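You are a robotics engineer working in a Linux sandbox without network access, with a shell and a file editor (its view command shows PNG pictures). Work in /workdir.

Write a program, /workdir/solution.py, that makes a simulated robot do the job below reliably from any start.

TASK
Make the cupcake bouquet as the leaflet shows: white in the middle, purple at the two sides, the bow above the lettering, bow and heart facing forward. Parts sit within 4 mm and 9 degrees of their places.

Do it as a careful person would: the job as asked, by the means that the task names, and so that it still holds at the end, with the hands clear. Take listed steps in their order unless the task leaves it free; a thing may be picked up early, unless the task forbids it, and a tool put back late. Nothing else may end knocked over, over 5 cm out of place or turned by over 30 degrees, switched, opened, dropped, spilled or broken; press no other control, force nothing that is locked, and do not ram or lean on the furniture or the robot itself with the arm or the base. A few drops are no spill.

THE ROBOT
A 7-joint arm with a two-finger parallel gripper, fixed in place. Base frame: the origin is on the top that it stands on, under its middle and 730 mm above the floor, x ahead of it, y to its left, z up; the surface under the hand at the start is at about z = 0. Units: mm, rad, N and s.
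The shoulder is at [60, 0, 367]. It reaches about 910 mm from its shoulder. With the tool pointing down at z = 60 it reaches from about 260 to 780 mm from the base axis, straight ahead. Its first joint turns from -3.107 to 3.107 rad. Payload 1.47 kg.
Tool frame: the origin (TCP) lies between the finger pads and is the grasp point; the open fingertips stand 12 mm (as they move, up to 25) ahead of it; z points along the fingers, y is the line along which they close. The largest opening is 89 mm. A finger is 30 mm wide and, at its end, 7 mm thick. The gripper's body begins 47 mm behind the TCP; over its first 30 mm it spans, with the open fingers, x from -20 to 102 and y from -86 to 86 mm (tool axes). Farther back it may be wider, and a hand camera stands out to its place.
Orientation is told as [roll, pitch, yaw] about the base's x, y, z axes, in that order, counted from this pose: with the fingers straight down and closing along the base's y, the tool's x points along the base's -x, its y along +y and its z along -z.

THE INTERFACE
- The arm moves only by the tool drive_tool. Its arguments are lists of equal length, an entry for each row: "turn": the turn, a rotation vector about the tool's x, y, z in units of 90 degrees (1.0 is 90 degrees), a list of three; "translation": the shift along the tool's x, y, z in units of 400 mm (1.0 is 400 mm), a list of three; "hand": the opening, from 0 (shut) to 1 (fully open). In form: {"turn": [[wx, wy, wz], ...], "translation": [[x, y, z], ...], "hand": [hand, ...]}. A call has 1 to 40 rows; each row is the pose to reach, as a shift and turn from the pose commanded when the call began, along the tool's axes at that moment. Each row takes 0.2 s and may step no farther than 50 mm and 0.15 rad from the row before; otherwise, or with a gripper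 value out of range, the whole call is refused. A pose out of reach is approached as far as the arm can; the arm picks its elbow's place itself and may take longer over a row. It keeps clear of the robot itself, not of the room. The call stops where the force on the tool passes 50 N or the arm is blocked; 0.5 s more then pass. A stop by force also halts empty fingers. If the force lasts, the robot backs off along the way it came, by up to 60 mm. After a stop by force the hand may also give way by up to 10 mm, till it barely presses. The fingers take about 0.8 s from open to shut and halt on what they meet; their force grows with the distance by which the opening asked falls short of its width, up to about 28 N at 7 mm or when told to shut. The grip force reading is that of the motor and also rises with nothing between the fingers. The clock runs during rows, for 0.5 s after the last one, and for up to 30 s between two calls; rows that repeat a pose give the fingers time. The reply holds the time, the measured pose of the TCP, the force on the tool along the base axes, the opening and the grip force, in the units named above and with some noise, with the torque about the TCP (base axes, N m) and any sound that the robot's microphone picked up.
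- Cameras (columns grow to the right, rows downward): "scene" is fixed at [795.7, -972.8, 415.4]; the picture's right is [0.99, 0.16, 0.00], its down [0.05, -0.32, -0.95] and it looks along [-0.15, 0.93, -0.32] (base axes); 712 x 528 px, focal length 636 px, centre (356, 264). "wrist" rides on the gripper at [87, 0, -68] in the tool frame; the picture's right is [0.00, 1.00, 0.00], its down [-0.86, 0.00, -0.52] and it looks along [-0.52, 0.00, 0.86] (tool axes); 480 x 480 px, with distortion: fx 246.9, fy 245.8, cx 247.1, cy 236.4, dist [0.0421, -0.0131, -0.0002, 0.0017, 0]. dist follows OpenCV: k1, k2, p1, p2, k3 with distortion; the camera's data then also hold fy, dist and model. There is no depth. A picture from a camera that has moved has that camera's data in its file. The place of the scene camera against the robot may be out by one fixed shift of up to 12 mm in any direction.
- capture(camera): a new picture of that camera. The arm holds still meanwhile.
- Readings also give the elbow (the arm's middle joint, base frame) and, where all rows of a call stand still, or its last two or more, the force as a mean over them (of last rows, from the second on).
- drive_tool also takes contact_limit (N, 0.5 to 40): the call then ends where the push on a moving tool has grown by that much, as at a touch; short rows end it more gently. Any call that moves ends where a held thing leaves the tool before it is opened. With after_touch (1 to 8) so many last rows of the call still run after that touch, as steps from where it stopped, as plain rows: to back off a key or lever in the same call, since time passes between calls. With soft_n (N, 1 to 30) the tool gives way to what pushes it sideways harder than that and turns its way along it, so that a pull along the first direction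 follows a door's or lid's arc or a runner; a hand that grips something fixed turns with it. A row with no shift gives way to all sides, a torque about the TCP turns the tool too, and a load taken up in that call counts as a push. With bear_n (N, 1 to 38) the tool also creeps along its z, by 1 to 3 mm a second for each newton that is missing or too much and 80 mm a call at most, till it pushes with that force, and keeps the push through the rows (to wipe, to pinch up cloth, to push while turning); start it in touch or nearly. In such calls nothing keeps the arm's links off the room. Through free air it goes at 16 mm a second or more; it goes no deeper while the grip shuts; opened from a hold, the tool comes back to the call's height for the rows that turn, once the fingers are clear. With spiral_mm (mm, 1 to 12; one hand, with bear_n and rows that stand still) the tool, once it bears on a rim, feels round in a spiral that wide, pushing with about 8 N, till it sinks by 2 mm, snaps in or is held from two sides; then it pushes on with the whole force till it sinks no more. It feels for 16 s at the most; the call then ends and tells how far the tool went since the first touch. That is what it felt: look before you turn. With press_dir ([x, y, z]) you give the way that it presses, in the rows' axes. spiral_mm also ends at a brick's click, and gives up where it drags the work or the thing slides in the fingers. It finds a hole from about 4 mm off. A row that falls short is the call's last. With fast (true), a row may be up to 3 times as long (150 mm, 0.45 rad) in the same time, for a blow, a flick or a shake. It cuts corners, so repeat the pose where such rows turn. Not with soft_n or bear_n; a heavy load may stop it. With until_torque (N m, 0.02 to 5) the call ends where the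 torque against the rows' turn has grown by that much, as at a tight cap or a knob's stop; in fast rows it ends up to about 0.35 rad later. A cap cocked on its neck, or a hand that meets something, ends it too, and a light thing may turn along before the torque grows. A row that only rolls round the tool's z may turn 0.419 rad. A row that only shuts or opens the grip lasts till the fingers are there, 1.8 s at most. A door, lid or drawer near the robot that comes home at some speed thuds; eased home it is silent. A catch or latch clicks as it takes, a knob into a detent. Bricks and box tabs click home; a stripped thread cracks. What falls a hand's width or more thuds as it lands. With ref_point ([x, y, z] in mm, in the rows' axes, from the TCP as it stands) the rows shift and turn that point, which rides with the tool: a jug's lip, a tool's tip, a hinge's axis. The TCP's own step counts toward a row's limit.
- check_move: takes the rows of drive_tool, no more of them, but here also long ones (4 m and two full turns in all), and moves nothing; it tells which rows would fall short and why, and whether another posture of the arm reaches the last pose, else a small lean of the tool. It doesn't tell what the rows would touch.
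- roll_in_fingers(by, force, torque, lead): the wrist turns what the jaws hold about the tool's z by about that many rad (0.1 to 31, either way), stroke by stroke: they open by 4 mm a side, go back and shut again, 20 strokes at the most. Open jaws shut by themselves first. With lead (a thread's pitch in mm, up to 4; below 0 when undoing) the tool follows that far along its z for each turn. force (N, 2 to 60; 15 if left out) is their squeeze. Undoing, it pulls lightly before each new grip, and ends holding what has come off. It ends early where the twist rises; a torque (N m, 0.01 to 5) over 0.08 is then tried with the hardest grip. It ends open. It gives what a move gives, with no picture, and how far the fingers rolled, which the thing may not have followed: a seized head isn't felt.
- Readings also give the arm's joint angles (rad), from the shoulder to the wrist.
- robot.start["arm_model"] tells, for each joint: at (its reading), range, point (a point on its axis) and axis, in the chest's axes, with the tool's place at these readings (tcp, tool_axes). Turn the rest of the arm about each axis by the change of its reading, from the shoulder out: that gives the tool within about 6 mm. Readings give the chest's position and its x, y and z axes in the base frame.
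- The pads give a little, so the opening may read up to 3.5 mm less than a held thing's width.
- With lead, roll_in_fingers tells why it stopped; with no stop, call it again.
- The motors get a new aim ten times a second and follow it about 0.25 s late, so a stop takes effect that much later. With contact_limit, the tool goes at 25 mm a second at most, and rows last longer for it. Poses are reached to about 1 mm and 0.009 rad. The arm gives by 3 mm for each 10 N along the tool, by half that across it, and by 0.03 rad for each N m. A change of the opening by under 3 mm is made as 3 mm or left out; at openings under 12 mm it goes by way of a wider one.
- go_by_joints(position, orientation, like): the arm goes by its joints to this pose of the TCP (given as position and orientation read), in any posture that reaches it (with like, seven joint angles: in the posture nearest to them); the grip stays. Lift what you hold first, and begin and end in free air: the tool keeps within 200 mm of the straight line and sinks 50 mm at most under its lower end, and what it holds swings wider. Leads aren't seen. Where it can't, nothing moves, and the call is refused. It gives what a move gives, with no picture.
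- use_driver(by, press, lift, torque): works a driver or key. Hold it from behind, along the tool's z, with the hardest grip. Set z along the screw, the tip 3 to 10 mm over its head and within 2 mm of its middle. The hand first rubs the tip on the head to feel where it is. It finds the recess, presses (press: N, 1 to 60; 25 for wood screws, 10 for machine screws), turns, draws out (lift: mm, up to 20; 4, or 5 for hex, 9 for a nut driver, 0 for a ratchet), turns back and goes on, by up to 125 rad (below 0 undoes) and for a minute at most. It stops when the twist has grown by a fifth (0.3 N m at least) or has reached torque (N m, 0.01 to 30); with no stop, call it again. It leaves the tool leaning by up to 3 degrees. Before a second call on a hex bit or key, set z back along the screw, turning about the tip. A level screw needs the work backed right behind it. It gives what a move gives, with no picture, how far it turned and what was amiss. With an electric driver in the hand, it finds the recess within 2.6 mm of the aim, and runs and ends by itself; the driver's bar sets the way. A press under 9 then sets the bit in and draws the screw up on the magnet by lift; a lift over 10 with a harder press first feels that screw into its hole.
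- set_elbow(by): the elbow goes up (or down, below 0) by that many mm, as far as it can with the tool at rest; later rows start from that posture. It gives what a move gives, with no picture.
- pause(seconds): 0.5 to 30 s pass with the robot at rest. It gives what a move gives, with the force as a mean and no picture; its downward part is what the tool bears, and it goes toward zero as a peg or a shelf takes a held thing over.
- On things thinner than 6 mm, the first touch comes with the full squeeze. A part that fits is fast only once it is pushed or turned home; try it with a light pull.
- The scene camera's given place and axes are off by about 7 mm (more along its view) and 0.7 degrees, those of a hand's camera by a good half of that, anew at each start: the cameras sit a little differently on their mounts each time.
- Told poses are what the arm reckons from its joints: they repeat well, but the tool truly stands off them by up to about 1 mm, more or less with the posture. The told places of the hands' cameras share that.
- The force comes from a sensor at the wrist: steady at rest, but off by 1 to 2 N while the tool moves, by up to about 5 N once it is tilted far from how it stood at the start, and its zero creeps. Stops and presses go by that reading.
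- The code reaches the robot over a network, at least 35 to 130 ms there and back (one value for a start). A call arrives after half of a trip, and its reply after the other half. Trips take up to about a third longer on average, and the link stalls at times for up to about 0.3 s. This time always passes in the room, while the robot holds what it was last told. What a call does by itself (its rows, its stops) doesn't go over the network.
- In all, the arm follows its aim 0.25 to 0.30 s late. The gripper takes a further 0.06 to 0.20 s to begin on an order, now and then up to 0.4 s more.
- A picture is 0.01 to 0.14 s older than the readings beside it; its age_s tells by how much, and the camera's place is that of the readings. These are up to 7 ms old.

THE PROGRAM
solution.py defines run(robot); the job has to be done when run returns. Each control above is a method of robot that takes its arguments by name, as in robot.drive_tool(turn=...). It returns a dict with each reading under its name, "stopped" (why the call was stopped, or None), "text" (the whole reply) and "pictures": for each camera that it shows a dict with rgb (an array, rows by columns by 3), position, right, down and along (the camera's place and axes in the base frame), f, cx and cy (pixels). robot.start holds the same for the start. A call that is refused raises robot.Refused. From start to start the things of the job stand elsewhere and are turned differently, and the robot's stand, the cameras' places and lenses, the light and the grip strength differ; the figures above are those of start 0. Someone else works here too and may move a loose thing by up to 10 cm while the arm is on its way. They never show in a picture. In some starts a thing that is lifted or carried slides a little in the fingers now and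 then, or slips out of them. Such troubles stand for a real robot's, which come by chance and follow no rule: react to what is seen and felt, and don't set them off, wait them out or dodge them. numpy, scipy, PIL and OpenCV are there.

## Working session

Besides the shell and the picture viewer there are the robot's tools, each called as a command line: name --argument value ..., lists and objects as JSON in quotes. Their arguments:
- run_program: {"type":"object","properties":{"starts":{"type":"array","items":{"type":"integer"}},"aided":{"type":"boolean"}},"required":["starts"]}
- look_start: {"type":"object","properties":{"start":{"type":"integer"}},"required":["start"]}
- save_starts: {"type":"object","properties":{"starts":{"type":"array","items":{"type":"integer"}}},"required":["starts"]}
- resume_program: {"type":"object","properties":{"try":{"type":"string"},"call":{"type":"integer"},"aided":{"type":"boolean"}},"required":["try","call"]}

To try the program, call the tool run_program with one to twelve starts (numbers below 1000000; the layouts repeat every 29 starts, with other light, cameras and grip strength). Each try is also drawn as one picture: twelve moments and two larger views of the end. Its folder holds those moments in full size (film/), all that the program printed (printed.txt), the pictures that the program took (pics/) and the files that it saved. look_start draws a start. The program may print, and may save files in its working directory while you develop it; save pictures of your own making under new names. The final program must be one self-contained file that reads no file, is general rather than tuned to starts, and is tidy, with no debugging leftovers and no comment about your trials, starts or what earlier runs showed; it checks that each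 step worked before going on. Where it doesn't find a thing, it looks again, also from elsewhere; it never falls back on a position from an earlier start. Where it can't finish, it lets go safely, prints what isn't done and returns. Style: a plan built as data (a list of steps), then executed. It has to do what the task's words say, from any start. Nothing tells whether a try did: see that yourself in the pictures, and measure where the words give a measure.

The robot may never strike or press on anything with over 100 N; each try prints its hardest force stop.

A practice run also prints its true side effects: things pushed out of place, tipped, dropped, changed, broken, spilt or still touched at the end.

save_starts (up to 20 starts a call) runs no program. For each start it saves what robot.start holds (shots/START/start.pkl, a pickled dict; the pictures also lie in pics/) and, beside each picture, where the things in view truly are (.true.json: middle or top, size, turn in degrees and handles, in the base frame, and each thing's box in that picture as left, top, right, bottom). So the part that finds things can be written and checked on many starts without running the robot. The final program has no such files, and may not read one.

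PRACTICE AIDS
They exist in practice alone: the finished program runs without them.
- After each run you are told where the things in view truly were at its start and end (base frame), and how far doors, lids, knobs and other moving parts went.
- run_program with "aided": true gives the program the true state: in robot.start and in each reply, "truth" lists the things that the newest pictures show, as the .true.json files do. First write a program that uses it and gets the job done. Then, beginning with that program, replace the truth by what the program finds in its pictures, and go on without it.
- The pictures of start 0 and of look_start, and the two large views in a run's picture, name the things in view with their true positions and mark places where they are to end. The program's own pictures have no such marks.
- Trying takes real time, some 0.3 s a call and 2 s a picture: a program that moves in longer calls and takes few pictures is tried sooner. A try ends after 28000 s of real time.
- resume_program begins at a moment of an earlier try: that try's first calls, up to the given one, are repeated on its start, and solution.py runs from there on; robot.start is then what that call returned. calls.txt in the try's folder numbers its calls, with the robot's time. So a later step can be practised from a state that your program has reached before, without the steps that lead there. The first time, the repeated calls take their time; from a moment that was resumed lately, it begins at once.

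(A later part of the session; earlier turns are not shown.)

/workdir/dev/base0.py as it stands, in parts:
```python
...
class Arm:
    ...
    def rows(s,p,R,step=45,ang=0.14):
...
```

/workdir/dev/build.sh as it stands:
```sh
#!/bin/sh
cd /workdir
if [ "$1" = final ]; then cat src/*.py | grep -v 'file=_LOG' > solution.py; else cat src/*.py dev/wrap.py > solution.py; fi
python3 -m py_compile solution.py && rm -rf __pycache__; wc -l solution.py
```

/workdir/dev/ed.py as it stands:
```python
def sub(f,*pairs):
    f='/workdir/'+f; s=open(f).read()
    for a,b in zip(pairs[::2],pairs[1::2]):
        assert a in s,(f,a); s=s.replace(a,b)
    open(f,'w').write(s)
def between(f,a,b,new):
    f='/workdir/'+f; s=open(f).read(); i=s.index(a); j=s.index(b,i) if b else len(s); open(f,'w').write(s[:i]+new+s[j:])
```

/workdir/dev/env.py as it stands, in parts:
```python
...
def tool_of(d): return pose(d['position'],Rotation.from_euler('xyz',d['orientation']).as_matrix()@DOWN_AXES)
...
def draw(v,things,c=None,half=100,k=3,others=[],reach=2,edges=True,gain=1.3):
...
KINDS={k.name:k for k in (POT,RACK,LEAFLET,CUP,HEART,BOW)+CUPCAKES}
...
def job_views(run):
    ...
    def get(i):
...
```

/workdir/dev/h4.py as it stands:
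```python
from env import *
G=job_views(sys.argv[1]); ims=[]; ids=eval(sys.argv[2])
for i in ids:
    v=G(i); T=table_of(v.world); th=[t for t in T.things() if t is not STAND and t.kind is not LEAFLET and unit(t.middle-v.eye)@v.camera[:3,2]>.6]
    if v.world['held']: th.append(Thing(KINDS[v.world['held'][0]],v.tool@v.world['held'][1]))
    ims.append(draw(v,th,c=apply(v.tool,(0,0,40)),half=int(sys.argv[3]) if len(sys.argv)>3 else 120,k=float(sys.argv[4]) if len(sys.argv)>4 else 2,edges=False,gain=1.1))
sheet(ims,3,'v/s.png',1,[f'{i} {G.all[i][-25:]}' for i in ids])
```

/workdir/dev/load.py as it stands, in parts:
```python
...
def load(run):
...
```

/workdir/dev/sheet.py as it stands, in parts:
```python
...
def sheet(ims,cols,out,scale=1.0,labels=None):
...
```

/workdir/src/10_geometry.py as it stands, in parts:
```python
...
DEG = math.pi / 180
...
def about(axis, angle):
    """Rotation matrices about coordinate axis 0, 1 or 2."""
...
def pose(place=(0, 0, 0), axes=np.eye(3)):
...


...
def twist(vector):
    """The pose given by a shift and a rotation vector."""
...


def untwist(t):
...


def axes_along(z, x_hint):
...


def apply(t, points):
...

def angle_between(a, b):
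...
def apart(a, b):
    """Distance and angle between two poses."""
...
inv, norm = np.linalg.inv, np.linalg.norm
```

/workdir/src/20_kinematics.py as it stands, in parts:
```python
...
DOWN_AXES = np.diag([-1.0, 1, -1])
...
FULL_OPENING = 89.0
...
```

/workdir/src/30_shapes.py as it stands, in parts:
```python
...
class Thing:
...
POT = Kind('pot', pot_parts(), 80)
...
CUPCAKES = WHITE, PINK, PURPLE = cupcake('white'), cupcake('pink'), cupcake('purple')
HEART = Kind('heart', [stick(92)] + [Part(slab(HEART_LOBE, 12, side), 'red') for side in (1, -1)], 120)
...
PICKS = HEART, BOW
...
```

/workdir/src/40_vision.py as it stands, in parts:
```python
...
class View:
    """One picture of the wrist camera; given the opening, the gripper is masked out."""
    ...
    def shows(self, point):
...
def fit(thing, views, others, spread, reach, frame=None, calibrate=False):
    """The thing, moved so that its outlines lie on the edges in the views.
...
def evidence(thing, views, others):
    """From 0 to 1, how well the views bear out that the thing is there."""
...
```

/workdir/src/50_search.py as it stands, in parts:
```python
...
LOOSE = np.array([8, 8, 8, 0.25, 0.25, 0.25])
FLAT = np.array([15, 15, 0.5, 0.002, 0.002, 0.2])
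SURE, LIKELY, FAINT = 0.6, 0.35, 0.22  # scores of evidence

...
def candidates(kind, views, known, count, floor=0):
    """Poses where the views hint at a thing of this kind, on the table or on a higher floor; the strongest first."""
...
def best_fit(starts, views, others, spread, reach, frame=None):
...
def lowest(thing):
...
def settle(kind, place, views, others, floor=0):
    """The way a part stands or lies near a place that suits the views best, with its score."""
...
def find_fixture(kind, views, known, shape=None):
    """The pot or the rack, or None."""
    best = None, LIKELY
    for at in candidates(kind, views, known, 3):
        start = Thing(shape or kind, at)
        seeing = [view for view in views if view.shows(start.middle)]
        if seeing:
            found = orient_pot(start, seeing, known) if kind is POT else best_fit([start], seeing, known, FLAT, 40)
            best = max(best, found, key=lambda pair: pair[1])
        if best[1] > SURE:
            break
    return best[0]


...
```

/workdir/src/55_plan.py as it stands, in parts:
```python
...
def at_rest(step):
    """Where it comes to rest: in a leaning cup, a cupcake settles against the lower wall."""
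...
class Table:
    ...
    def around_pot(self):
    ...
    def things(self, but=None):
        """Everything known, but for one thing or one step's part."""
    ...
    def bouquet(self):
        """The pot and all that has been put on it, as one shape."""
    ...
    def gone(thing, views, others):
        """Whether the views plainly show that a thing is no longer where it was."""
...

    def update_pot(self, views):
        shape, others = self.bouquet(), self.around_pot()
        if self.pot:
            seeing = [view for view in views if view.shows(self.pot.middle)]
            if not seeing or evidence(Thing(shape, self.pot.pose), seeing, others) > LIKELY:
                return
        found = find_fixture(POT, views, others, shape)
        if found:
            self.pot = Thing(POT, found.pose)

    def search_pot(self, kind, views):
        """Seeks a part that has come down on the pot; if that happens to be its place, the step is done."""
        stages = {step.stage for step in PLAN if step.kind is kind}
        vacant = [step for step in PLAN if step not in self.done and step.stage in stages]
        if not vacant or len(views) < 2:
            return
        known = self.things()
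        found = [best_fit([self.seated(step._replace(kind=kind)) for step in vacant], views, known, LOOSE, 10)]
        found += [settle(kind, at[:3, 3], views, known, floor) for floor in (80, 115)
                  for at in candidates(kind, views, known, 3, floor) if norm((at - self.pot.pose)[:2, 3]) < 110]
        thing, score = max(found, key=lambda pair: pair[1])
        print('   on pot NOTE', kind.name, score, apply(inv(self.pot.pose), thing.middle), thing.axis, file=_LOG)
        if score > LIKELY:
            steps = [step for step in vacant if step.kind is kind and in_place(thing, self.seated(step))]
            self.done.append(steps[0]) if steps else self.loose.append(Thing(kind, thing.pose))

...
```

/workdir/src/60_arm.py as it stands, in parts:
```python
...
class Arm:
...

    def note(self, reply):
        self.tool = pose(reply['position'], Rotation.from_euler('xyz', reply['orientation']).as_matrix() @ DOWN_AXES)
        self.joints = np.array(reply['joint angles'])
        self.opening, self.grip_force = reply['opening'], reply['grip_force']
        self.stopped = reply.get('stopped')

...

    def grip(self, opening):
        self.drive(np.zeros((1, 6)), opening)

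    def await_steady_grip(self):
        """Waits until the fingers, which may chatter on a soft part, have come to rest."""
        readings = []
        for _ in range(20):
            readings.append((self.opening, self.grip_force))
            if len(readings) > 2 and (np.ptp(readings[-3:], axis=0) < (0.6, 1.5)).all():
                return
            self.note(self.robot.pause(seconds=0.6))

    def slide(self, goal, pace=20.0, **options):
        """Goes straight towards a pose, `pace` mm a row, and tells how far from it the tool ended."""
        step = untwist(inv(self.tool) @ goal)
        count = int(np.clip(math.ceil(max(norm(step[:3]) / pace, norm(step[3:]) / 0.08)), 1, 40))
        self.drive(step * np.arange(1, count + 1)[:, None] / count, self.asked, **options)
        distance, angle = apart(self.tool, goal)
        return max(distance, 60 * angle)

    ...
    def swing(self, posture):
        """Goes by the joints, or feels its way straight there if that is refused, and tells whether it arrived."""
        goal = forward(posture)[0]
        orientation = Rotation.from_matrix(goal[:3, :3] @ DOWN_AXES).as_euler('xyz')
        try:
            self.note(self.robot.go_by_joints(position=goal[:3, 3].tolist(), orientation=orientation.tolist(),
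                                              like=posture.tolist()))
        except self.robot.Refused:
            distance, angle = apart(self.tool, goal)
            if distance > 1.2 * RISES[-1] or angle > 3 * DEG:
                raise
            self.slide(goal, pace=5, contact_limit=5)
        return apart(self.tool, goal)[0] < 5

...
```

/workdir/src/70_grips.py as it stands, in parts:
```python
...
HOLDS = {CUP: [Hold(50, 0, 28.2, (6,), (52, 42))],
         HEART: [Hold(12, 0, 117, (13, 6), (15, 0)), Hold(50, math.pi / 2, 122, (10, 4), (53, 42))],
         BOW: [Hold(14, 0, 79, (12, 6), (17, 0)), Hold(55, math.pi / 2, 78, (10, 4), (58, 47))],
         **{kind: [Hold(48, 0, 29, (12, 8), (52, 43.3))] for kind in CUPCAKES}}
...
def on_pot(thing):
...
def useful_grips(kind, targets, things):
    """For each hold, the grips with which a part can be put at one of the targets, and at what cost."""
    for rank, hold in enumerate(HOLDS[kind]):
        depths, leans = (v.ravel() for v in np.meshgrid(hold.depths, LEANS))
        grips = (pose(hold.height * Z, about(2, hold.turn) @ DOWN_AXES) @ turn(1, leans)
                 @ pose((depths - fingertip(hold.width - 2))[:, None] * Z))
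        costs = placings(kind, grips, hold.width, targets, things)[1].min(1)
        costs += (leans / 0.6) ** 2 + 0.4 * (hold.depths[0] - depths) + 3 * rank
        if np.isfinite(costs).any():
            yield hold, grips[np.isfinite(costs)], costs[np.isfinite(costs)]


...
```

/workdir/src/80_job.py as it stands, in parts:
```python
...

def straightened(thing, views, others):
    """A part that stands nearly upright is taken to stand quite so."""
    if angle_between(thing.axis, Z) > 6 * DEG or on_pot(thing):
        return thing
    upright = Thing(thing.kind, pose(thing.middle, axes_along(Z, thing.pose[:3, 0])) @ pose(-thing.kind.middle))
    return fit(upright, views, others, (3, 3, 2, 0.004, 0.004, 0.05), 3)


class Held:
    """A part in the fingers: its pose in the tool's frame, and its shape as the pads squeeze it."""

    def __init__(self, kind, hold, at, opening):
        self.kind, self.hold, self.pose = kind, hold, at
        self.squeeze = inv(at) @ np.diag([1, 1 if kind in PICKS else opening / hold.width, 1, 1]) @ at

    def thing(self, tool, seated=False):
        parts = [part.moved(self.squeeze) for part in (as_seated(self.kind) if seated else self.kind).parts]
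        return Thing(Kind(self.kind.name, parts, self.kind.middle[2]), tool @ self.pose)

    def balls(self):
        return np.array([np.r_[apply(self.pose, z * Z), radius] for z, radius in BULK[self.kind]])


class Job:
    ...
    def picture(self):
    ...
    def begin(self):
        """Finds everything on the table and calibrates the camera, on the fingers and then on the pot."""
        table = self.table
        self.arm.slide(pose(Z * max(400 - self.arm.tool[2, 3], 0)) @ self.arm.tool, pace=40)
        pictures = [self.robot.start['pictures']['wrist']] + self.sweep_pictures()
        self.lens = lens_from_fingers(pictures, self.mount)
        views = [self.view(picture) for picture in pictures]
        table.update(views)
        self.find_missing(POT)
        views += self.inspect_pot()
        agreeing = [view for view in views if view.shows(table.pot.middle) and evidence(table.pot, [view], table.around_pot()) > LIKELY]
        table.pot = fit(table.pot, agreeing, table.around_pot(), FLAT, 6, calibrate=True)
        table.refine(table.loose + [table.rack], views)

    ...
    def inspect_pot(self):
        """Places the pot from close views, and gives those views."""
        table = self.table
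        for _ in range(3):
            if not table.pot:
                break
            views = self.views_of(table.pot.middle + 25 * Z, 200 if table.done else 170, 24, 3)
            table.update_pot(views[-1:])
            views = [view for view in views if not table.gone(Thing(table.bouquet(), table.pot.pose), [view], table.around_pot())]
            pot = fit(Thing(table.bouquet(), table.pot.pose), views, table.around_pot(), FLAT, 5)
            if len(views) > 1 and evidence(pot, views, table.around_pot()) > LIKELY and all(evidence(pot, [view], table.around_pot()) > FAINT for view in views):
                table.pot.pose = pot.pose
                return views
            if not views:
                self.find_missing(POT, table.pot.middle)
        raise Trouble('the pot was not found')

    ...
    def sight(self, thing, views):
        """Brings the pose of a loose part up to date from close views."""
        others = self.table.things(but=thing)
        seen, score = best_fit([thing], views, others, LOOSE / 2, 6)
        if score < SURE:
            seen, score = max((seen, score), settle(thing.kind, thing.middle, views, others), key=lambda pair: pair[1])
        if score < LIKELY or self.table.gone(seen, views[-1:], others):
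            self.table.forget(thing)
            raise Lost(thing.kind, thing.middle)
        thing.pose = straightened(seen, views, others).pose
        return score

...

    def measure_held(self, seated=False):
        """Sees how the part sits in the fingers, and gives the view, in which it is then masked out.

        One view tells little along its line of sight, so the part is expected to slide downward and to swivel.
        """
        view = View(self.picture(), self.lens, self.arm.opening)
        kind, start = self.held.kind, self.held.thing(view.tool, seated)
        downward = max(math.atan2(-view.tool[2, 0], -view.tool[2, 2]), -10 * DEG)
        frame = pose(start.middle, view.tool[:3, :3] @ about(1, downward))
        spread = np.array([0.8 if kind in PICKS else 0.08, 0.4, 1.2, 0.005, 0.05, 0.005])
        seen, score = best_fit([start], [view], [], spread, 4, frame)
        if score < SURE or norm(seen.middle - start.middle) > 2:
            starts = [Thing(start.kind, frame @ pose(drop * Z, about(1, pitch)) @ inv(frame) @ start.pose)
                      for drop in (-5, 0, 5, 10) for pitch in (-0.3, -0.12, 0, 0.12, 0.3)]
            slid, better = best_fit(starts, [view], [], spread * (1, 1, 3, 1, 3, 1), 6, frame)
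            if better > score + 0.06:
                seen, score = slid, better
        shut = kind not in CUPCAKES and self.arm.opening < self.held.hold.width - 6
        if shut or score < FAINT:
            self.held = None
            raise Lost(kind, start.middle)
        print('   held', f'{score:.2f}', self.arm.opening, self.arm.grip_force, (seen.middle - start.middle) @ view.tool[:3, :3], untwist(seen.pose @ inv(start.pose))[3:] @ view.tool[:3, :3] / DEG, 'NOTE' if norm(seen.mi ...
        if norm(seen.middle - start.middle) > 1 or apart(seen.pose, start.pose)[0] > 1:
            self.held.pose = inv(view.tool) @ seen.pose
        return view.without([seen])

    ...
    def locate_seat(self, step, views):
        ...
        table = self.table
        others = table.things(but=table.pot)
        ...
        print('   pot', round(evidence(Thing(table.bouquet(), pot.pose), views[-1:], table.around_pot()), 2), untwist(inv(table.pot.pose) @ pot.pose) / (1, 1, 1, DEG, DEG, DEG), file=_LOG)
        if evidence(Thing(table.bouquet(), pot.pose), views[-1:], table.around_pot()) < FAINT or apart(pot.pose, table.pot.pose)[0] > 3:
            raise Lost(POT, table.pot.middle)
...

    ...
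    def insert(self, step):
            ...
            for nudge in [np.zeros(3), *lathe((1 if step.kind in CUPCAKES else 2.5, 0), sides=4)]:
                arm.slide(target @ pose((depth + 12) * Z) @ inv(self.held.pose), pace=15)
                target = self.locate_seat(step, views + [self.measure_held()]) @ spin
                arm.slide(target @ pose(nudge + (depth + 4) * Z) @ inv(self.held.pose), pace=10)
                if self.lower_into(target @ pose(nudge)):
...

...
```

```bash
cd /workdir; python3 - <<'EOF'
import sys; sys.path.insert(0,'dev')
from ed import *
J='src/80_job.py'
sub(J,'''    def balls(self):''','''    def seen_in(self, view, seated):
        """The part as a view shows it, and the score of that.

        One view tells little along its line of sight, so the part is expected to slide downward or to swivel,
        and the farther, the plainer the view has to show it.
        """
        start = self.thing(view.tool, seated)
        downward = max(math.atan2(-view.tool[2, 0], -view.tool[2, 2]), -10 * DEG)
        frame = pose(start.middle, view.tool[:3, :3] @ about(1, downward))
        spread = np.array([0.5 if self.kind in PICKS else 0.08, 0.4, 1.2, 0.005, 0.04, 0.005])
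        fits = [best_fit([start], [view], [], spread, 4, frame)]
        if fits[0][1] < SURE or apart(fits[0][0].pose, start.pose)[0] > 2:
            for drop, pitch in itertools.product((-5, 0, 5, 10), (-0.3, -0.12, 0, 0.12, 0.3)):
                slid = Thing(start.kind, frame @ pose(drop * Z, about(1, pitch)) @ inv(frame) @ start.pose)
                fits.append(best_fit([slid], [view], [], spread * (1, 1, 3, 1, 3, 1), 6, frame))
        doubts = [0.04 * (i > 0) + np.dot(apart(frame, thing.pose @ inv(start.pose) @ frame), (0.005, 0.4))
                  for i, (thing, _) in enumerate(fits)]
        return fits[np.argmax([score for _, score in fits] - np.array(doubts))]

    def balls(self):''')
between(J,'    def measure_held(self','        shut = kind','''    def measure_held(self, seated=False):
        """Sees how the part sits in the fingers, and gives the view, in which it is then masked out."""
        view = View(self.picture(), self.lens, self.arm.opening)
        kind, start = self.held.kind, self.held.thing(view.tool)
        seen, score = self.held.seen_in(view, seated)
''')
sub(J,'''            views = [view for view in views if not table.gone(Thing(table.bouquet(), table.pot.pose), [view], table.around_pot())]
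''','''            views = [view for view in views if not table.gone(table.pot, [view], table.things(but=table.pot))]
''',"evidence(pot, views, table.around_pot()) > LIKELY and all(evidence(pot, [view], table.around_pot()) > FAINT for view in views)","all(table.pot_stands_at(pot.pose, [view]) for view in views)",
"if evidence(Thing(table.bouquet(), pot.pose), views[-1:], table.around_pot()) < FAINT or","if not table.pot_stands_at(pot.pose, views[-1:]) or",
"evidence(table.pot, [view], table.around_pot()) > LIKELY]","table.pot_stands_at(table.pot.pose, [view])]")
P='src/55_plan.py'
between(P,'    def update_pot(self','    def search_pot','''    def pot_stands_at(self, at, views):
        """Whether the views show the pot, and on the whole what has been put on it, at this pose."""
        seated = [Thing(step.kind, at @ at_rest(step)) for step in self.done]
        bare = evidence(Thing(POT, at), views, self.around_pot() + seated)
        return bare + evidence(Thing(self.bouquet(), at), views, self.around_pot()) > 2 * FAINT

    def update_pot(self, views):
        if self.pot:
            seeing = [view for view in views if view.shows(self.pot.middle)]
            if not seeing or self.pot_stands_at(self.pot.pose, seeing):
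                return
        found = find_fixture(POT, views, self.around_pot(), self.bouquet())
        if found:
            self.pot = Thing(POT, found.pose)

''')
sub('src/50_search.py',"0.6, 0.35, 0.22","0.6, 0.35, 0.24",'''    best = None, LIKELY
    for at in candidates(kind, views, known, 3):''','''    best = None, FAINT if kind is POT else LIKELY
    for at in candidates(kind, views, known, 3):''')
EOF
cat > dev/h7.py <<'EOF'
from env import *
res={}
for run in sys.argv[1:]:
    G=job_views(run)
    for i,tag in G.all.items():
        if not tag.endswith('measure_held'): continue
        if 'start20' in run and '028' in run and 407<i<420: continue
        v=G(i)
        if 'take' in tag: name,hp=v.world['held']; K=KINDS[name]; op=v.op
        hold=min(HOLDS[K],key=lambda h:abs(h.width-op)); seated='lower' in tag and K in CUPCAKES
        for drop,pitch in ((0,0),(3,0),(7,0),(0,6),(3,-12)):
            h=Held(K,hold,hp,op); t=h.thing(v.tool)
            fr=pose(t.middle,v.tool[:3,:3]@about(1,math.atan2(-v.tool[2,0],-v.tool[2,2])))
            h.pose=inv(v.tool)@fr@pose(-drop*Z,about(1,pitch*DEG))@inv(fr)@t.pose
            s,sc=h.seen_in(v,seated); e=(inv(t.pose)@s.pose)[:3,3]
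            res.setdefault((name.split()[-1]+'S'*seated,drop,pitch),[]).append((norm(e[:2]),abs(e[2]),apart(t.pose,s.pose)[1]/DEG,sc))
for k,a in sorted(res.items()):
    a=np.array(a); print(k,len(a),'med',np.median(a,0).round(1),'p90',np.percentile(a[:,:3],90,axis=0).round(1),'max',a[:,:3].max(0).round(1),'minscore',a[:,3].min().round(2))
EOF
time python3 dev/h7.py runs/028_start20 runs/028_start11
```

```text
('bow', 0, 0) 8 med [1.1 0.3 0.8 0.6] p90 [1.7 0.4 1.2] max [1.9 0.5 1.3] minscore 0.4
('bow', 0, 6) 8 med [8.6 1.  6.3 0.6] p90 [11.2  1.8  8. ] max [11.9  2.   8.5] minscore 0.4
('bow', 3, -12) 8 med [6.  1.7 4.4 0.6] p90 [17.3  2.9 12.6] max [18.9  4.8 13.8] minscore 0.38
('bow', 3, 0) 8 med [1.4 2.1 1.  0.5] p90 [5.  3.3 3.6] max [5.2 3.3 3.7] minscore 0.41
('bow', 7, 0) 8 med [1.2 0.3 0.9 0.6] p90 [4.  1.5 3. ] max [6.9 2.1 5. ] minscore 0.41
('cup', 0, 0) 62 med [0.4 0.6 0.5 0.7] p90 [1.3 1.3 2.2] max [1.5 2.1 2.7] minscore 0.38
('cup', 0, 6) 62 med [0.5 0.6 0.5 0.7] p90 [1.2 1.3 2.6] max [2.2 2.1 4.7] minscore 0.36
('cup', 3, -12) 62 med [0.5 0.6 0.5 0.7] p90 [1.5 1.4 2.7] max [4.6 2.4 8. ] minscore 0.35
('cup', 3, 0) 62 med [0.5 0.6 0.5 0.7] p90 [1.1 1.5 2.1] max [2.2 2.2 4.7] minscore 0.37
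('cup', 7, 0) 62 med [0.5 0.6 0.6 0.7] p90 [1.3 1.7 2.6] max [2.2 2.2 4.7] minscore 0.38
('cupcake', 0, 0) 42 med [0.7 0.4 1.3 0.6] p90 [1.5 1.1 2.9] max [2.1 2.4 4. ] minscore 0.35
('cupcake', 0, 6) 42 med [1.2 0.3 2.3 0.6] p90 [2.1 1.2 4.3] max [3.7 3.1 8.6] minscore 0.39
('cupcake', 3, -12) 42 med [1.  0.4 2.1 0.6] p90 [3.7 1.7 7.5] max [ 7.   3.5 12.2] minscore 0.34
('cupcake', 3, 0) 42 med [0.9 0.4 1.8 0.6] p90 [2.  1.3 4.2] max [3.8 2.4 8.7] minscore 0.4
('cupcake', 7, 0) 42 med [1.1 0.4 2.  0.6] p90 [2.2 1.2 4.4] max [3.6 2.4 8.5] minscore 0.4
('cupcakeS', 0, 0) 14 med [0.5 0.4 1.2 0.5] p90 [1.3 0.9 2.5] max [2.8 1.4 5.6] minscore 0.33
('cupcakeS', 0, 6) 14 med [1.4 0.3 2.9 0.5] p90 [2.5 0.7 5. ] max [2.8 1.5 5.8] minscore 0.34
('cupcakeS', 3, -12) 14 med [0.9 0.4 2.1 0.5] p90 [2.7 1.2 5.5] max [ 5.   2.7 11.2] minscore 0.39
('cupcakeS', 3, 0) 14 med [0.5 0.6 1.2 0.5] p90 [2.  1.4 4.1] max [2.8 2.7 5.5] minscore 0.34
('cupcakeS', 7, 0) 14 med [0.8 0.4 1.5 0.5] p90 [1.9 1.4 4.1] max [3.  2.7 6.1] minscore 0.34
('heart', 0, 0) 6 med [0.9 0.2 0.3 0.6] p90 [1.5 0.3 0.7] max [1.6 0.4 0.8] minscore 0.47
('heart', 0, 6) 6 med [4.1 0.2 2.  0.6] p90 [12.7  0.4  5.9] max [13.3  0.5  6.1] minscore 0.49
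('heart', 3, -12) 6 med [24.8  6.  11.8  0.5] p90 [25.5  6.1 12.1] max [25.8  6.1 12.3] minscore 0.45
('heart', 3, 0) 6 med [0.6 2.6 0.2 0.5] p90 [3.9 2.8 1.9] max [6.7 3.  3.5] minscore 0.48
('heart', 7, 0) 6 med [0.3 6.  0.4 0.5] p90 [1.5 7.  0.5] max [1.9 7.8 0.5] minscore 0.42
real	3m21.855s
user	3m19.448s
sys	0m0.175s
```

```bash
cd /workdir; python3 - <<'EOF'
import sys; sys.path.insert(0,'dev')
from env import *
ims=[];lab=[]
for r in ('runs/028_start11','runs/028_start20'):
    G=job_views(r)
    for i,t in G.all.items():
        w=G.L[i][2].get('world')
        if t.endswith('measure_held') and w['held'][0] in (('heart','bow') if '11' in r else ('bow',)):
            v=G(i); K=KINDS[w['held'][0]]; th=Thing(K,v.tool@w['held'][1])
            im=draw(v,[th],c=apply(th.pose,Z*(88 if K is HEART else 55)),half=105,k=2,gain=1.1); ims.append(im[:,60:-60]); lab.append(str(i))
sheet(ims,4,'v/s.png',1,lab)
EOF
grep -h "grip cost" runs/028_start11/dev.txt | tail -2;  grep -h "grip cost" runs/028_start20/dev.txt | tail -1; grep -h "grip cost" runs/028*/dev.txt | awk '{print $9}' | sort -n | uniq -c | tr '\n' ' '
```

```text
   grip cost 2.1 w 12 open 28 lean -30 [ 0.13  0.9   0.09  1.25  0.44  0.62 -0.96]
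   grip cost 2.9 w 14 open 30 lean 30 [0.07 0.75 0.09 1.61 0.66 0.45 1.89]
   grip cost 2.8 w 14 open 30 lean 30 [-0.58  0.91  0.08  1.35  0.46  0.47  2.22]
      1 -45       2 -30       2 -15      10 -0      14 15       6 30 
```

View /workdir/v/s.png

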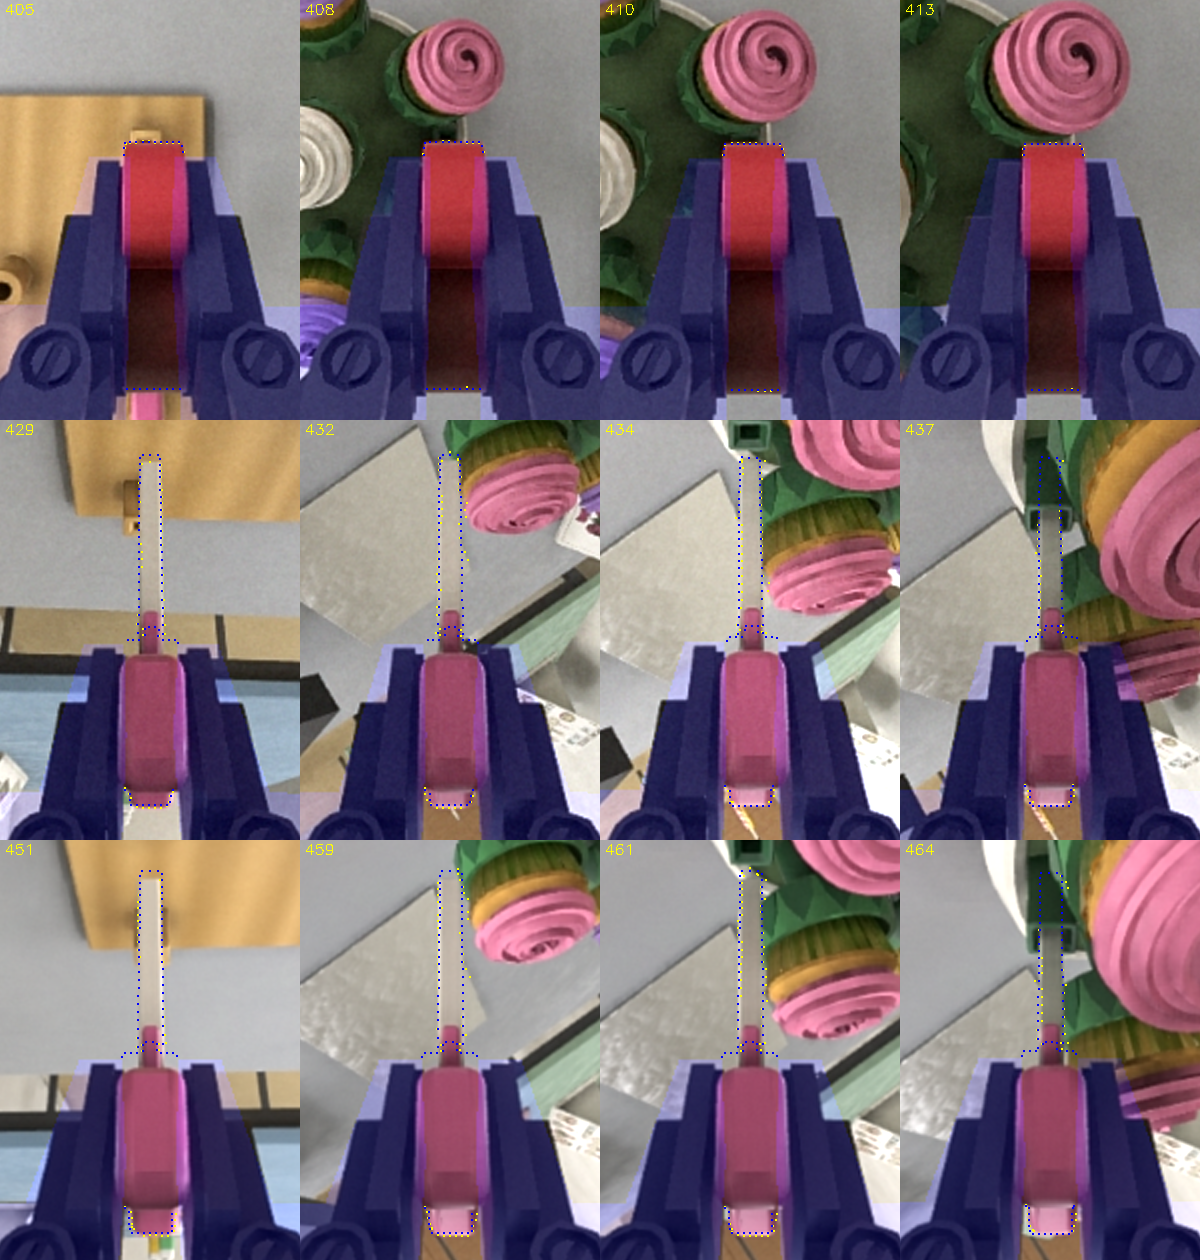

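```bash
cd /workdir; python3 - <<'EOF'
import sys; sys.path.insert(0,'dev')
from ed import *
sub('src/70_grips.py',"""        costs += (leans / 0.6) ** 2 + 0.4 * (hold.depths[0] - depths) + 3 * rank
""","""        blind = leans < -20 * DEG  # the part hides its own foot from the camera
        costs += (leans / 0.6) ** 2 + 0.4 * (hold.depths[0] - depths) + 3 * rank + (6 if kind in PICKS else 1) * blind
""")
sub('src/80_job.py',"@ inv(self.held.pose), pace=15)","@ inv(self.held.pose), pace=5, contact_limit=3)",
"(depth + 4) * Z) @ inv(self.held.pose), pace=10)","(depth + 4) * Z) @ inv(self.held.pose), pace=4, contact_limit=3)")
EOF
dev/build.sh; sed -n '/^c16[0-9] /,/^c180/p' runs/028_start20/dev.txt | cut -c1-150 | head -20; python3 dev/s3.py 028_start20 stem "range(95,120)"
```

```text
1736 solution.py
c160 p54 measure_held [] -> V (0.0s)
   pot 0.57 [ 0.29  0.09 -0.07  0.01  0.01 -0.02]
c160 p54 locate_seat [stem cup@front left [V V]] -> T[ 431.2 -370.8   81.2] (0.1s)
   held 0.82 47.2 18.3 [ 0.    0.06 -0.03] [-0.05 -0.09 -0.01] 
c163 p55 measure_held [] -> V (0.0s)
c165 p55 insert [stem cup@front left] -> None (0.3s)
   seat stem cup front left 1 score 0.85 tilt 1.5 1.7 [-0.01  0.36  0.61] 
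c166 p56 check_seat [stem cup@front left [V]] -> None (0.0s)
c166 p56 attempt [stem cup@front left] -> None (1.4s)
   grip cost 2.7 w 50 open 66 lean 15 [-0.5   1.16 -0.04  0.83  0.27  1.23  1.29]
c169 p57 sight [<stem cup [ 692.7 -267.1   29.9] t16.7> [V]] -> 0.65 (0.4s)
   grip cost 2.8 w 50 open 66 lean 15 [-0.39  1.05  0.01  1.04 -0.05  1.07  1.43]
c172 p58 sight [<stem cup [ 690.  -276.5   33.7] t0.2> [V V]] -> 0.56 (2.0s)
   grip cost 2.7 w 50 open 66 lean 15 [-0.33  1.12  0.05  0.92 -0.32  1.18 -1.23]
c175 p59 sight [<stem cup [ 690.6 -279.2   38.8] t0.1> [V V V]] -> 0.51 (2.8s)
c175 p59 approach [<stem cup [ 690.6 -279.2   38.8] t0.1> [[[50 0 28.20 [6] [52 42]] A A]]] RAISED Trouble('the stem cup cannot be gripped')
c175 p59 take [<stem cup [ 690.6 -279.2   38.8] t0.1> [[[50 0 28.20 [6] [52 42]] A A]]] RAISED Trouble('the stem cup cannot be gripped')
c175 p59 attempt [stem cup@front right] RAISED Trouble('the stem cup cannot be gripped')
   grip cost 2.7 w 50 open 66 lean 15 [-0.31  1.13  0.02  0.89 -0.29  1.2  -1.23]
c178 p60 sight [<stem cup [ 690.3 -280.4   37.7] t0.0> [V]] -> 0.79 (0.0s)
runs/028_start20
99 back left   | est [ 0.9  0.5 24.6] t24 true [ 1.   0.4 26. ] t27 | est [ 0.7 -0.1 18.8] t24 true [ 0.9  0.3 20.5] t27 STOP [-0.  0.  1.]
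102 back left   | est [ 0.8 -0.4 18.7] t23 true [ 0.9  0.3 20.5] t27 | est [ 1.   0.3 16.9] t23 true [ 1.1 -0.  19.6] t24 STOP [-1. -0.  1.]
108 back left   | est [ 2.2  1.7 25. ] t24 true [ 2.   1.4 25.8] t25 | est [ 1.6  1.7 19.8] t23 true [ 1.9  1.4 20.3] t25 STOP [-0.  1.  1.]
111 back left   | est [ 2.1  0.7 19.6] t23 true [ 1.9  0.5 20.7] t24 | est [ 2.   0.8 19.5] t23 true [ 1.9  0.5 20.7] t24 STOP [0. 0. 1.]
117 back left   | est [-2.   2.2 23.9] t24 true [-2.   1.8 24.8] t25 | est [-0.8 -0.7  0.4] t23 true [-0.9 -0.8  2. ] t24  [-0. -3.  1.]
```

```bash
cd /workdir; python3 -c "
import pickle
L=pickle.load(open('runs/028_start20/log.pkl','rb'))
for i in (101,110): print(L[i][2]['text'][:420].replace('\n',' '),L[i-2][2]['position'],L[i-2][2]['time_s'])
L=pickle.load(open('runs/028_start11/log.pkl','rb'))
for i in (54,): print(L[i][2]['text'][:420].replace('\n',' '),L[i-2][2]['position'])
"; grep -m1 "^ *\[<pot" runs/028_start20/dev.txt | cut -c1-420; python3 dev/h4.py runs/028_start20 "[169,172,178]" 120 1.9
```

```text
time_s: 147.0 position: [426.1, -494.2, 139.7] orientation: [-0.352, 0.094, 2.969] force: [0.0, -2.1, 5.2] mean force: [0.52, -1.58, 4.2] moment: [0.03, 0.01, 0.0] opening: 49.6 grip_force: 20.8 joint angles: [-1.136, 0.89, 0.152, 1.271, 0.192, 1.204, -0.962] elbow: [177.1, -233.0, 510.9] joints allow a turn about the tool's z of: [4.363, -2.443] chest position: [-0.0, -0.2, 367.2] chest axes: [[1.0, 0.0, 0.0001], [0 [426.1, -494.1, 139.9] 143.3
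time_s: 158.1 position: [428.4, -492.5, 138.8] orientation: [-0.349, 0.054, 2.986] force: [0.5, -0.9, 5.5] mean force: [0.52, -0.94, 4.4] moment: [0.03, -0.02, -0.02] opening: 48.8 grip_force: 19.6 joint angles: [-1.11, 0.916, 0.136, 1.22, 0.166, 1.25, -0.939] elbow: [184.1, -232.9, 504.2] joints allow a turn about the tool's z of: [4.363, -2.443] chest position: [-0.0, -0.2, 367.2] chest axes: [[1.0, 0.0, 0.0001], [ [428.2, -491.8, 139.4] 154.3
time_s: 98.9 position: [396.3, -131.4, 124.2] orientation: [-0.292, 0.042, -3.1] force: [-0.8, -0.1, 0.0] mean force: [-0.89, -0.02, 0.07] moment: [0.02, -0.12, -0.04] opening: 58.4 grip_force: 0.1 joint angles: [-0.45, 0.15, -0.028, 2.532, 0.483, 0.628, -0.942] elbow: [146.2, -42.8, 648.9] joints allow a turn about the tool's z of: [4.014, -2.094] chest position: [-0.0, 0.2, 367.1] chest axes: [[1.0, 0.0, 0.0], [0.0 [396.3, -131.3, 124.2]
     [<pot [ 398.  -418.5   79.8] t0.1> <rack [ 691.4 -318.     8.1] t0.0> <leaflet [ 224.  -730.2  130. ] t0.0>] <stem cup [ 566.3 -448.8   27.8] t4.6> <stem cup [ 592.  -546.1   28.1] t4.0> <stem cup [ 707.3 -144.3   28.1] t5.0> <stem cup [ 553.5 -280.4   34.8] t2.4> <stem cup [ 691.5 -281.3   37.5] t5.1> <stem cup [ 624.6 -280.8   35.5] t3.5> <stem cup [ 693.4 -355.7   35.9] t5.1> <purple cupcake [ 206.  -329.8   
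```

View /workdir/v/s.png

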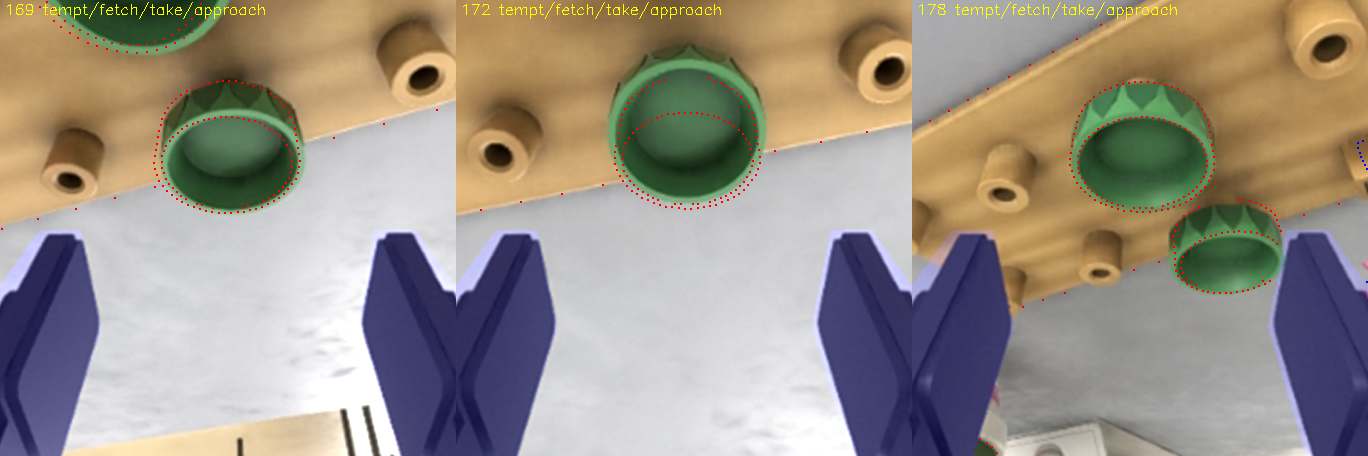

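```bash
cd /workdir; python3 - <<'EOF'
import sys; sys.path.insert(0,'dev')
from env import *
A=[];B=[];C=[]
for r in ('runs/028_start11','runs/028_start20','runs/017_start11'):
    L=pickle.load(open(r+'/log.pkl','rb')); T=None; prev=None; acc=None
    for n,k,d in L:
        if not isinstance(d,dict) or 'position' not in d: continue
        N=tool_of(d)
        if n=='go_by_joints': prev=N[:3,3]-k['position']; acc=prev; C.append(prev)
        if n=='drive_tool':
            if d['stopped'] or 'soft_n' in k: prev=acc=None
            else:
                res=N[:3,3]-apply(T,np.array(k['translation'][-1])*400)
                if norm(k['translation'][-1])>0:
                    if acc is not None and norm(k['translation'][-1])*400<60: A.append(np.r_[acc,res])
                else: B.append(res)
                if acc is not None: acc=acc+res
        T=N
A=np.array(A); print(len(A),'rms acc',A[:,:3].std(0),'res',A[:,3:].std(0),'acc+res',(A[:,:3]+A[:,3:]).std(0),'slope',[np.polyfit(A[:,j],A[:,3+j],1)[0].round(2) for j in range(3)],'still',np.std(B,0),'joints',np.std(C,0))
EOF
```

```text
261 rms acc [0.47 0.49 0.95] res [0.64 0.58 1.26] acc+res [0.46 0.46 0.94] slope [np.float64(-0.93), np.float64(-0.77), np.float64(-0.9)] still [0.24 0.26 0.41] joints [0.49 0.46 0.4 ]
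```

```bash
cd /workdir; python3 - <<'EOF'
import sys; sys.path.insert(0,'dev')
from ed import *
A='src/60_arm.py'
between(A,'    def note(self','    def grip(self','''    def note(self, reply, aim=None):
        """Takes in the readings. `aim` is the pose last commanded, from which the next rows count."""
        self.tool = pose(reply['position'], Rotation.from_euler('xyz', reply['orientation']).as_matrix() @ DOWN_AXES)
        self.joints = np.array(reply['joint angles'])
        self.opening, self.grip_force = reply['opening'], reply['grip_force']
        self.stopped = reply.get('stopped')
        self.aim = self.tool if aim is None or self.stopped or apart(aim, self.tool)[0] > 4 else aim

    def drive(self, rows, opening, **options):
        self.asked = opening
        reply = self.robot.drive_tool(turn=(rows[:, 3:] / (math.pi / 2)).tolist(), translation=(rows[:, :3] / 400).tolist(),
                                      hand=[float(opening) / FULL_OPENING] * len(rows), **options)
        self.note(reply, None if 'soft_n' in options else self.aim @ twist(rows[-1]))

''')
sub(A,"step = untwist(inv(self.tool) @ goal)","step = untwist(inv(self.aim) @ goal)","self.note(self.robot.pause(seconds=0.6))","self.note(self.robot.pause(seconds=0.6), self.aim)",
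"like=posture.tolist()))","like=posture.tolist()), goal)")
J='src/80_job.py'
between(J,'def straightened(','class Held','''def upright(thing):
    return Thing(thing.kind, pose(thing.middle, axes_along(Z, thing.pose[:3, 0] + 1e-3 * X)) @ pose(-thing.kind.middle))


def refit(thing, views, others):
    """A loose part as close views show it, with its score. One that stands nearly upright is taken to stand quite so."""
    fits = [best_fit([thing], views, others, LOOSE / 2, reach) for reach in (3, 6)]
    if angle_between(thing.axis, Z) < 25 * DEG:
        fits += [best_fit([upright(thing)], views, others, UPRIGHT, reach) for reach in (3, 6)]
    if max(score for _, score in fits) < SURE:
        fits.append(settle(thing.kind, thing.middle, views, others, lowest(thing) - 10 if on_pot(thing) else 0))
    seen, score = max(fits, key=lambda pair: pair[1])
    if angle_between(seen.axis, Z) < 6 * DEG:
        seen = fit(upright(seen), views, others, UPRIGHT, 3)
    return seen, score


''')
sub(J,'''        seen, score = best_fit([thing], views, others, LOOSE / 2, 6)
        if score < SURE:
            seen, score = max((seen, score), settle(thing.kind, thing.middle, views, others), key=lambda pair: pair[1])
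''','''        seen, score = refit(thing, views, others)
''',"thing.pose = straightened(seen, views, others).pose","thing.pose = seen.pose")
sub('src/50_search.py',"FLAT = np","UPRIGHT = np.array([3, 3, 2, 0.004, 0.004, 0.05])\nFLAT = np")
EOF
dev/build.sh
```

```text
1747 solution.py
```

run_program --starts '[2,0,13,4]' --aided true

```text
start 2: the program ran to its end; ended at 958 s after 745 calls; force stops 0; side effects: none; picture: runs/029_start2/film.png
truly, at the start (base frame, mm): bouquet pot middle [382.0, -235.0, 59.0], turned 3.0 degrees; green stem cup middle [830.0, -281.0, 27.0], turned -180.0 degrees; green stem cup middle [720.0, -234.0, 20.0], turned -59.0 degrees; green stem cup middle [562.0, -514.0, 19.0], turned -9.0 degrees; green stem cup middle [637.0, -256.0, 29.0], turned 174.0 degrees; green stem cup middle [536.0, -207.0, 19.0], turned -38.0 degrees; green stem cup middle [560.0, -322.0, 29.0], turned 174.0 degrees; green stem cup middle [569.0, -435.0, 19.0], turned 156.0 degrees; white rose cupcake middle [125.0, -209.0, 28.0], turned 112.0 degrees; purple rose cupcake middle [28.0, -427.0, 24.0], turned -106.0 degrees; pink rose cupcake middle [190.0, -183.0, 28.0], turned -154.0 degrees; pink rose cupcake middle [-5.0, -262.0, 28.0], turned -107.0 degrees; purple rose cupcake middle [218.0, -251.0, 28.0], turned -60.0 degrees; pink rose cupcake middle [60.0, -236.0, 28.0], turned -13.0 degrees; pink rose cupcake middle [153.0, -278.0, 28.0], turned 34.0 degrees; pink bow pick middle [769.0, -344.0, 55.0], turned 174.0 degrees
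truly, at the end (base frame, mm): bouquet pot middle [382.0, -235.0, 59.0], turned 3.0 degrees; green stem cup middle [382.0, -232.0, 117.0], turned 83.0 degrees; green stem cup middle [418.0, -287.0, 99.0], turned -120.0 degrees; green stem cup middle [352.0, -291.0, 99.0], turned -173.0 degrees; green stem cup middle [412.0, -173.0, 99.0], turned 162.0 degrees; green stem cup middle [346.0, -176.0, 99.0], turned 7.0 degrees; green stem cup middle [448.0, -228.0, 99.0], turned -163.0 degrees; green stem cup middle [316.0, -235.0, 99.0], turned -172.0 degrees; white rose cupcake middle [383.0, -232.0, 145.0], turned 117.0 degrees; purple rose cupcake middle [302.0, -236.0, 124.0], turned 0.0 degrees; pink rose cupcake middle [425.0, -299.0, 124.0], turned -135.0 degrees; pink rose cupcake middle [419.0, -160.0, 124.0], turned -5.0 degrees; purple rose cupcake middle [462.0, -228.0, 124.0], turned -31.0 degrees; pink rose cupcake middle [345.0, -303.0, 124.0], turned 87.0 degrees; pink rose cupcake middle [338.0, -164.0, 123.0], turned 80.0 degrees; pink bow pick middle [387.0, -328.0, 112.0], turned -177.0 degrees
Stopped because no heart was found. Not done: heart (back).

start 0: the program ran to its end; ended at 219 s after 214 calls; force stops 0; side effects: cb cup5 is still touched; picture: runs/029_start0/film.png
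truly, at the start (base frame, mm): bouquet pot middle [533.0, -34.0, 59.0], turned -42.0 degrees; green stem cup middle [156.0, 225.0, 27.0], turned -65.0 degrees; green stem cup middle [195.0, 69.0, 19.0], turned 160.0 degrees; green stem cup middle [329.0, 173.0, 29.0], turned -45.0 degrees; green stem cup middle [264.0, 7.0, 19.0], turned 113.0 degrees; green stem cup middle [355.0, -27.0, 15.0], turned 151.0 degrees; green stem cup middle [601.0, 147.0, 19.0], turned 73.0 degrees; green stem cup middle [378.0, 124.0, 29.0], turned -45.0 degrees; white rose cupcake middle [616.0, -304.0, 28.0], turned -149.0 degrees; purple rose cupcake middle [760.0, -113.0, 24.0], turned 64.0 degrees; pink rose cupcake middle [580.0, -243.0, 28.0], turned -55.0 degrees; pink rose cupcake middle [792.0, -420.0, 26.0], turned -169.0 degrees; purple rose cupcake middle [650.0, -174.0, 28.0], turned 1.0 degrees; pink rose cupcake middle [652.0, -364.0, 28.0], turned 86.0 degrees; pink rose cupcake middle [680.0, -266.0, 28.0], turned 133.0 degrees; pink bow pick middle [279.0, 223.0, 55.0], turned -45.0 degrees
truly, at the end (base frame, mm): bouquet pot middle [533.0, -34.0, 59.0], turned -42.0 degrees; green stem cup middle [156.0, 225.0, 27.0], turned -65.0 degrees; green stem cup middle [195.0, 69.0, 19.0], turned 160.0 degrees; green stem cup middle [549.0, 33.0, 99.0], turned -52.0 degrees; green stem cup middle [486.0, 13.0, 99.0], turned 78.0 degrees; green stem cup middle [549.0, 117.0, 506.0], turned -165.0 degrees; green stem cup middle [585.0, -76.0, 99.0], turned 33.0 degrees; green stem cup middle [598.0, -11.0, 99.0], turned -87.0 degrees; white rose cupcake middle [616.0, -304.0, 28.0], turned -149.0 degrees; purple rose cupcake middle [760.0, -113.0, 24.0], turned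 64.0 degrees; pink rose cupcake middle [580.0, -243.0, 28.0], turned -55.0 degrees; pink rose cupcake middle [792.0, -420.0, 26.0], turned -169.0 degrees; purple rose cupcake middle [650.0, -174.0, 28.0], turned 1.0 degrees; pink rose cupcake middle [652.0, -364.0, 28.0], turned 86.0 degrees; pink rose cupcake middle [680.0, -266.0, 28.0], turned 133.0 degrees; pink bow pick middle [279.0, 223.0, 55.0], turned -45.0 degrees
Stopped because the arm has no clear way. Not done: stem cup (front left), stem cup (front right), stem cup (middle), purple cupcake (left), purple cupcake (right), pink cupcake (back left), pink cupcake (back right), pink cupcake (front left), pink cupcake (front right), white cupcake (middle), heart (back), bow (front).

start 13: the program ran to its end; ended at 1129 s after 806 calls; force stops 0; side effects: none; picture: runs/029_start13/film.png
truly, at the start (base frame, mm): bouquet pot middle [355.0, -318.0, 59.0], turned 101.0 degrees; green stem cup middle [680.0, -64.0, 19.0], turned 159.0 degrees; green stem cup middle [658.0, -134.0, 16.0], turned 120.0 degrees; green stem cup middle [636.0, -391.0, 19.0], turned -72.0 degrees; green stem cup middle [570.0, -181.0, 29.0], turned -180.0 degrees; green stem cup middle [500.0, -181.0, 29.0], turned -180.0 degrees; green stem cup middle [451.0, -485.0, 19.0], turned 45.0 degrees; green stem cup middle [612.0, -255.0, 23.0], turned -95.0 degrees; white rose cupcake middle [89.0, -254.0, 28.0], turned 78.0 degrees; purple rose cupcake middle [5.0, -311.0, 28.0], turned 125.0 degrees; pink rose cupcake middle [326.0, -108.0, 24.0], turned -157.0 degrees; pink rose cupcake middle [-48.0, -224.0, 28.0], turned -141.0 degrees; purple rose cupcake middle [147.0, -360.0, 28.0], turned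 -66.0 degrees; pink rose cupcake middle [21.0, -239.0, 28.0], turned -47.0 degrees; pink rose cupcake middle [73.0, -326.0, 28.0], turned 0.0 degrees; pink bow pick middle [710.0, -255.0, 55.0], turned -180.0 degrees
truly, at the end (base frame, mm): bouquet pot middle [355.0, -318.0, 59.0], turned 101.0 degrees; green stem cup middle [415.0, -340.0, 99.0], turned 152.0 degrees; green stem cup middle [352.0, -319.0, 117.0], turned 141.0 degrees; green stem cup middle [302.0, -363.0, 99.0], turned -102.0 degrees; green stem cup middle [365.0, -384.0, 99.0], turned 163.0 degrees; green stem cup middle [339.0, -254.0, 99.0], turned 152.0 degrees; green stem cup middle [289.0, -297.0, 99.0], turned -27.0 degrees; green stem cup middle [402.0, -275.0, 99.0], turned -136.0 degrees; white rose cupcake middle [352.0, -320.0, 145.0], turned 114.0 degrees; purple rose cupcake middle [336.0, -240.0, 124.0], turned -43.0 degrees; pink rose cupcake middle [276.0, -292.0, 125.0], turned -166.0 degrees; pink rose cupcake middle [427.0, -345.0, 124.0], turned -70.0 degrees; purple rose cupcake middle [367.0, -398.0, 124.0], turned -125.0 degrees; pink rose cupcake middle [411.0, -265.0, 124.0], turned -60.0 degrees; pink rose cupcake middle [292.0, -373.0, 124.0], turned 28.0 degrees; pink bow pick middle [473.0, -316.0, 8.0], turned 118.0 degrees
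Stopped because no heart was found. Not done: heart (back), bow (front).

start 4: the program ran to its end; ended at 500 s after 381 calls; force stops 0; side effects: cb cake1 is still touched; picture: runs/029_start4/film.png
truly, at the start (base frame, mm): bouquet pot middle [317.0, 241.0, 59.0], turned -79.0 degrees; green stem cup middle [158.0, 710.0, 27.0], turned 109.0 degrees; green stem cup middle [109.0, 639.0, 20.0], turned -135.0 degrees; green stem cup middle [196.0, 551.0, 29.0], turned -105.0 degrees; green stem cup middle [91.0, 546.0, 27.0], turned -34.0 degrees; green stem cup middle [160.0, 274.0, 19.0], turned 88.0 degrees; green stem cup middle [349.0, 466.0, 19.0], turned -129.0 degrees; white rose cupcake middle [190.0, -7.0, 28.0], turned -177.0 degrees; purple rose cupcake middle [267.0, -73.0, 28.0], turned -130.0 degrees; pink rose cupcake middle [251.0, -165.0, 28.0], turned -91.0 degrees; purple rose cupcake middle [261.0, 66.0, 28.0], turned 11.0 degrees; pink rose cupcake middle [193.0, -77.0, 28.0], turned 58.0 degrees; pink rose cupcake middle [264.0, -4.0, 28.0], turned 105.0 degrees; pink bow pick middle [214.0, 619.0, 55.0], turned -105.0 degrees; red heart pick middle [234.0, 691.0, 76.0], turned -105.0 degrees; leaflet middle [534.0, -119.0, 133.0], turned -74.0 degrees
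truly, at the end (base frame, mm): bouquet pot middle [317.0, 241.0, 59.0], turned -79.0 degrees; green stem cup middle [258.0, 263.0, 99.0], turned -86.0 degrees; green stem cup middle [270.0, 198.0, 99.0], turned -112.0 degrees; green stem cup middle [371.0, 284.0, 99.0], turned -52.0 degrees; green stem cup middle [320.0, 241.0, 117.0], turned -101.0 degrees; green stem cup middle [308.0, 306.0, 99.0], turned 17.0 degrees; green stem cup middle [333.0, 176.0, 99.0], turned 133.0 degrees; green stem cup middle [383.0, 219.0, 99.0], turned -130.0 degrees; white rose cupcake middle [531.0, 456.0, 427.0], turned -87.0 degrees; purple rose cupcake middle [306.0, 320.0, 124.0], turned -59.0 degrees; pink rose cupcake middle [396.0, 215.0, 124.0], turned 132.0 degrees; pink rose cupcake middle [382.0, 293.0, 124.0], turned -12.0 degrees; purple rose cupcake middle [336.0, 163.0, 124.0], turned 2.0 degrees; pink rose cupcake middle [260.0, 189.0, 124.0], turned 141.0 degrees; pink rose cupcake middle [245.0, 268.0, 124.0], turned 169.0 degrees; pink bow pick middle [214.0, 619.0, 55.0], turned -105.0 degrees
Stopped because the arm has no clear way. Not done: white cupcake (middle), heart (back), bow (front).
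```

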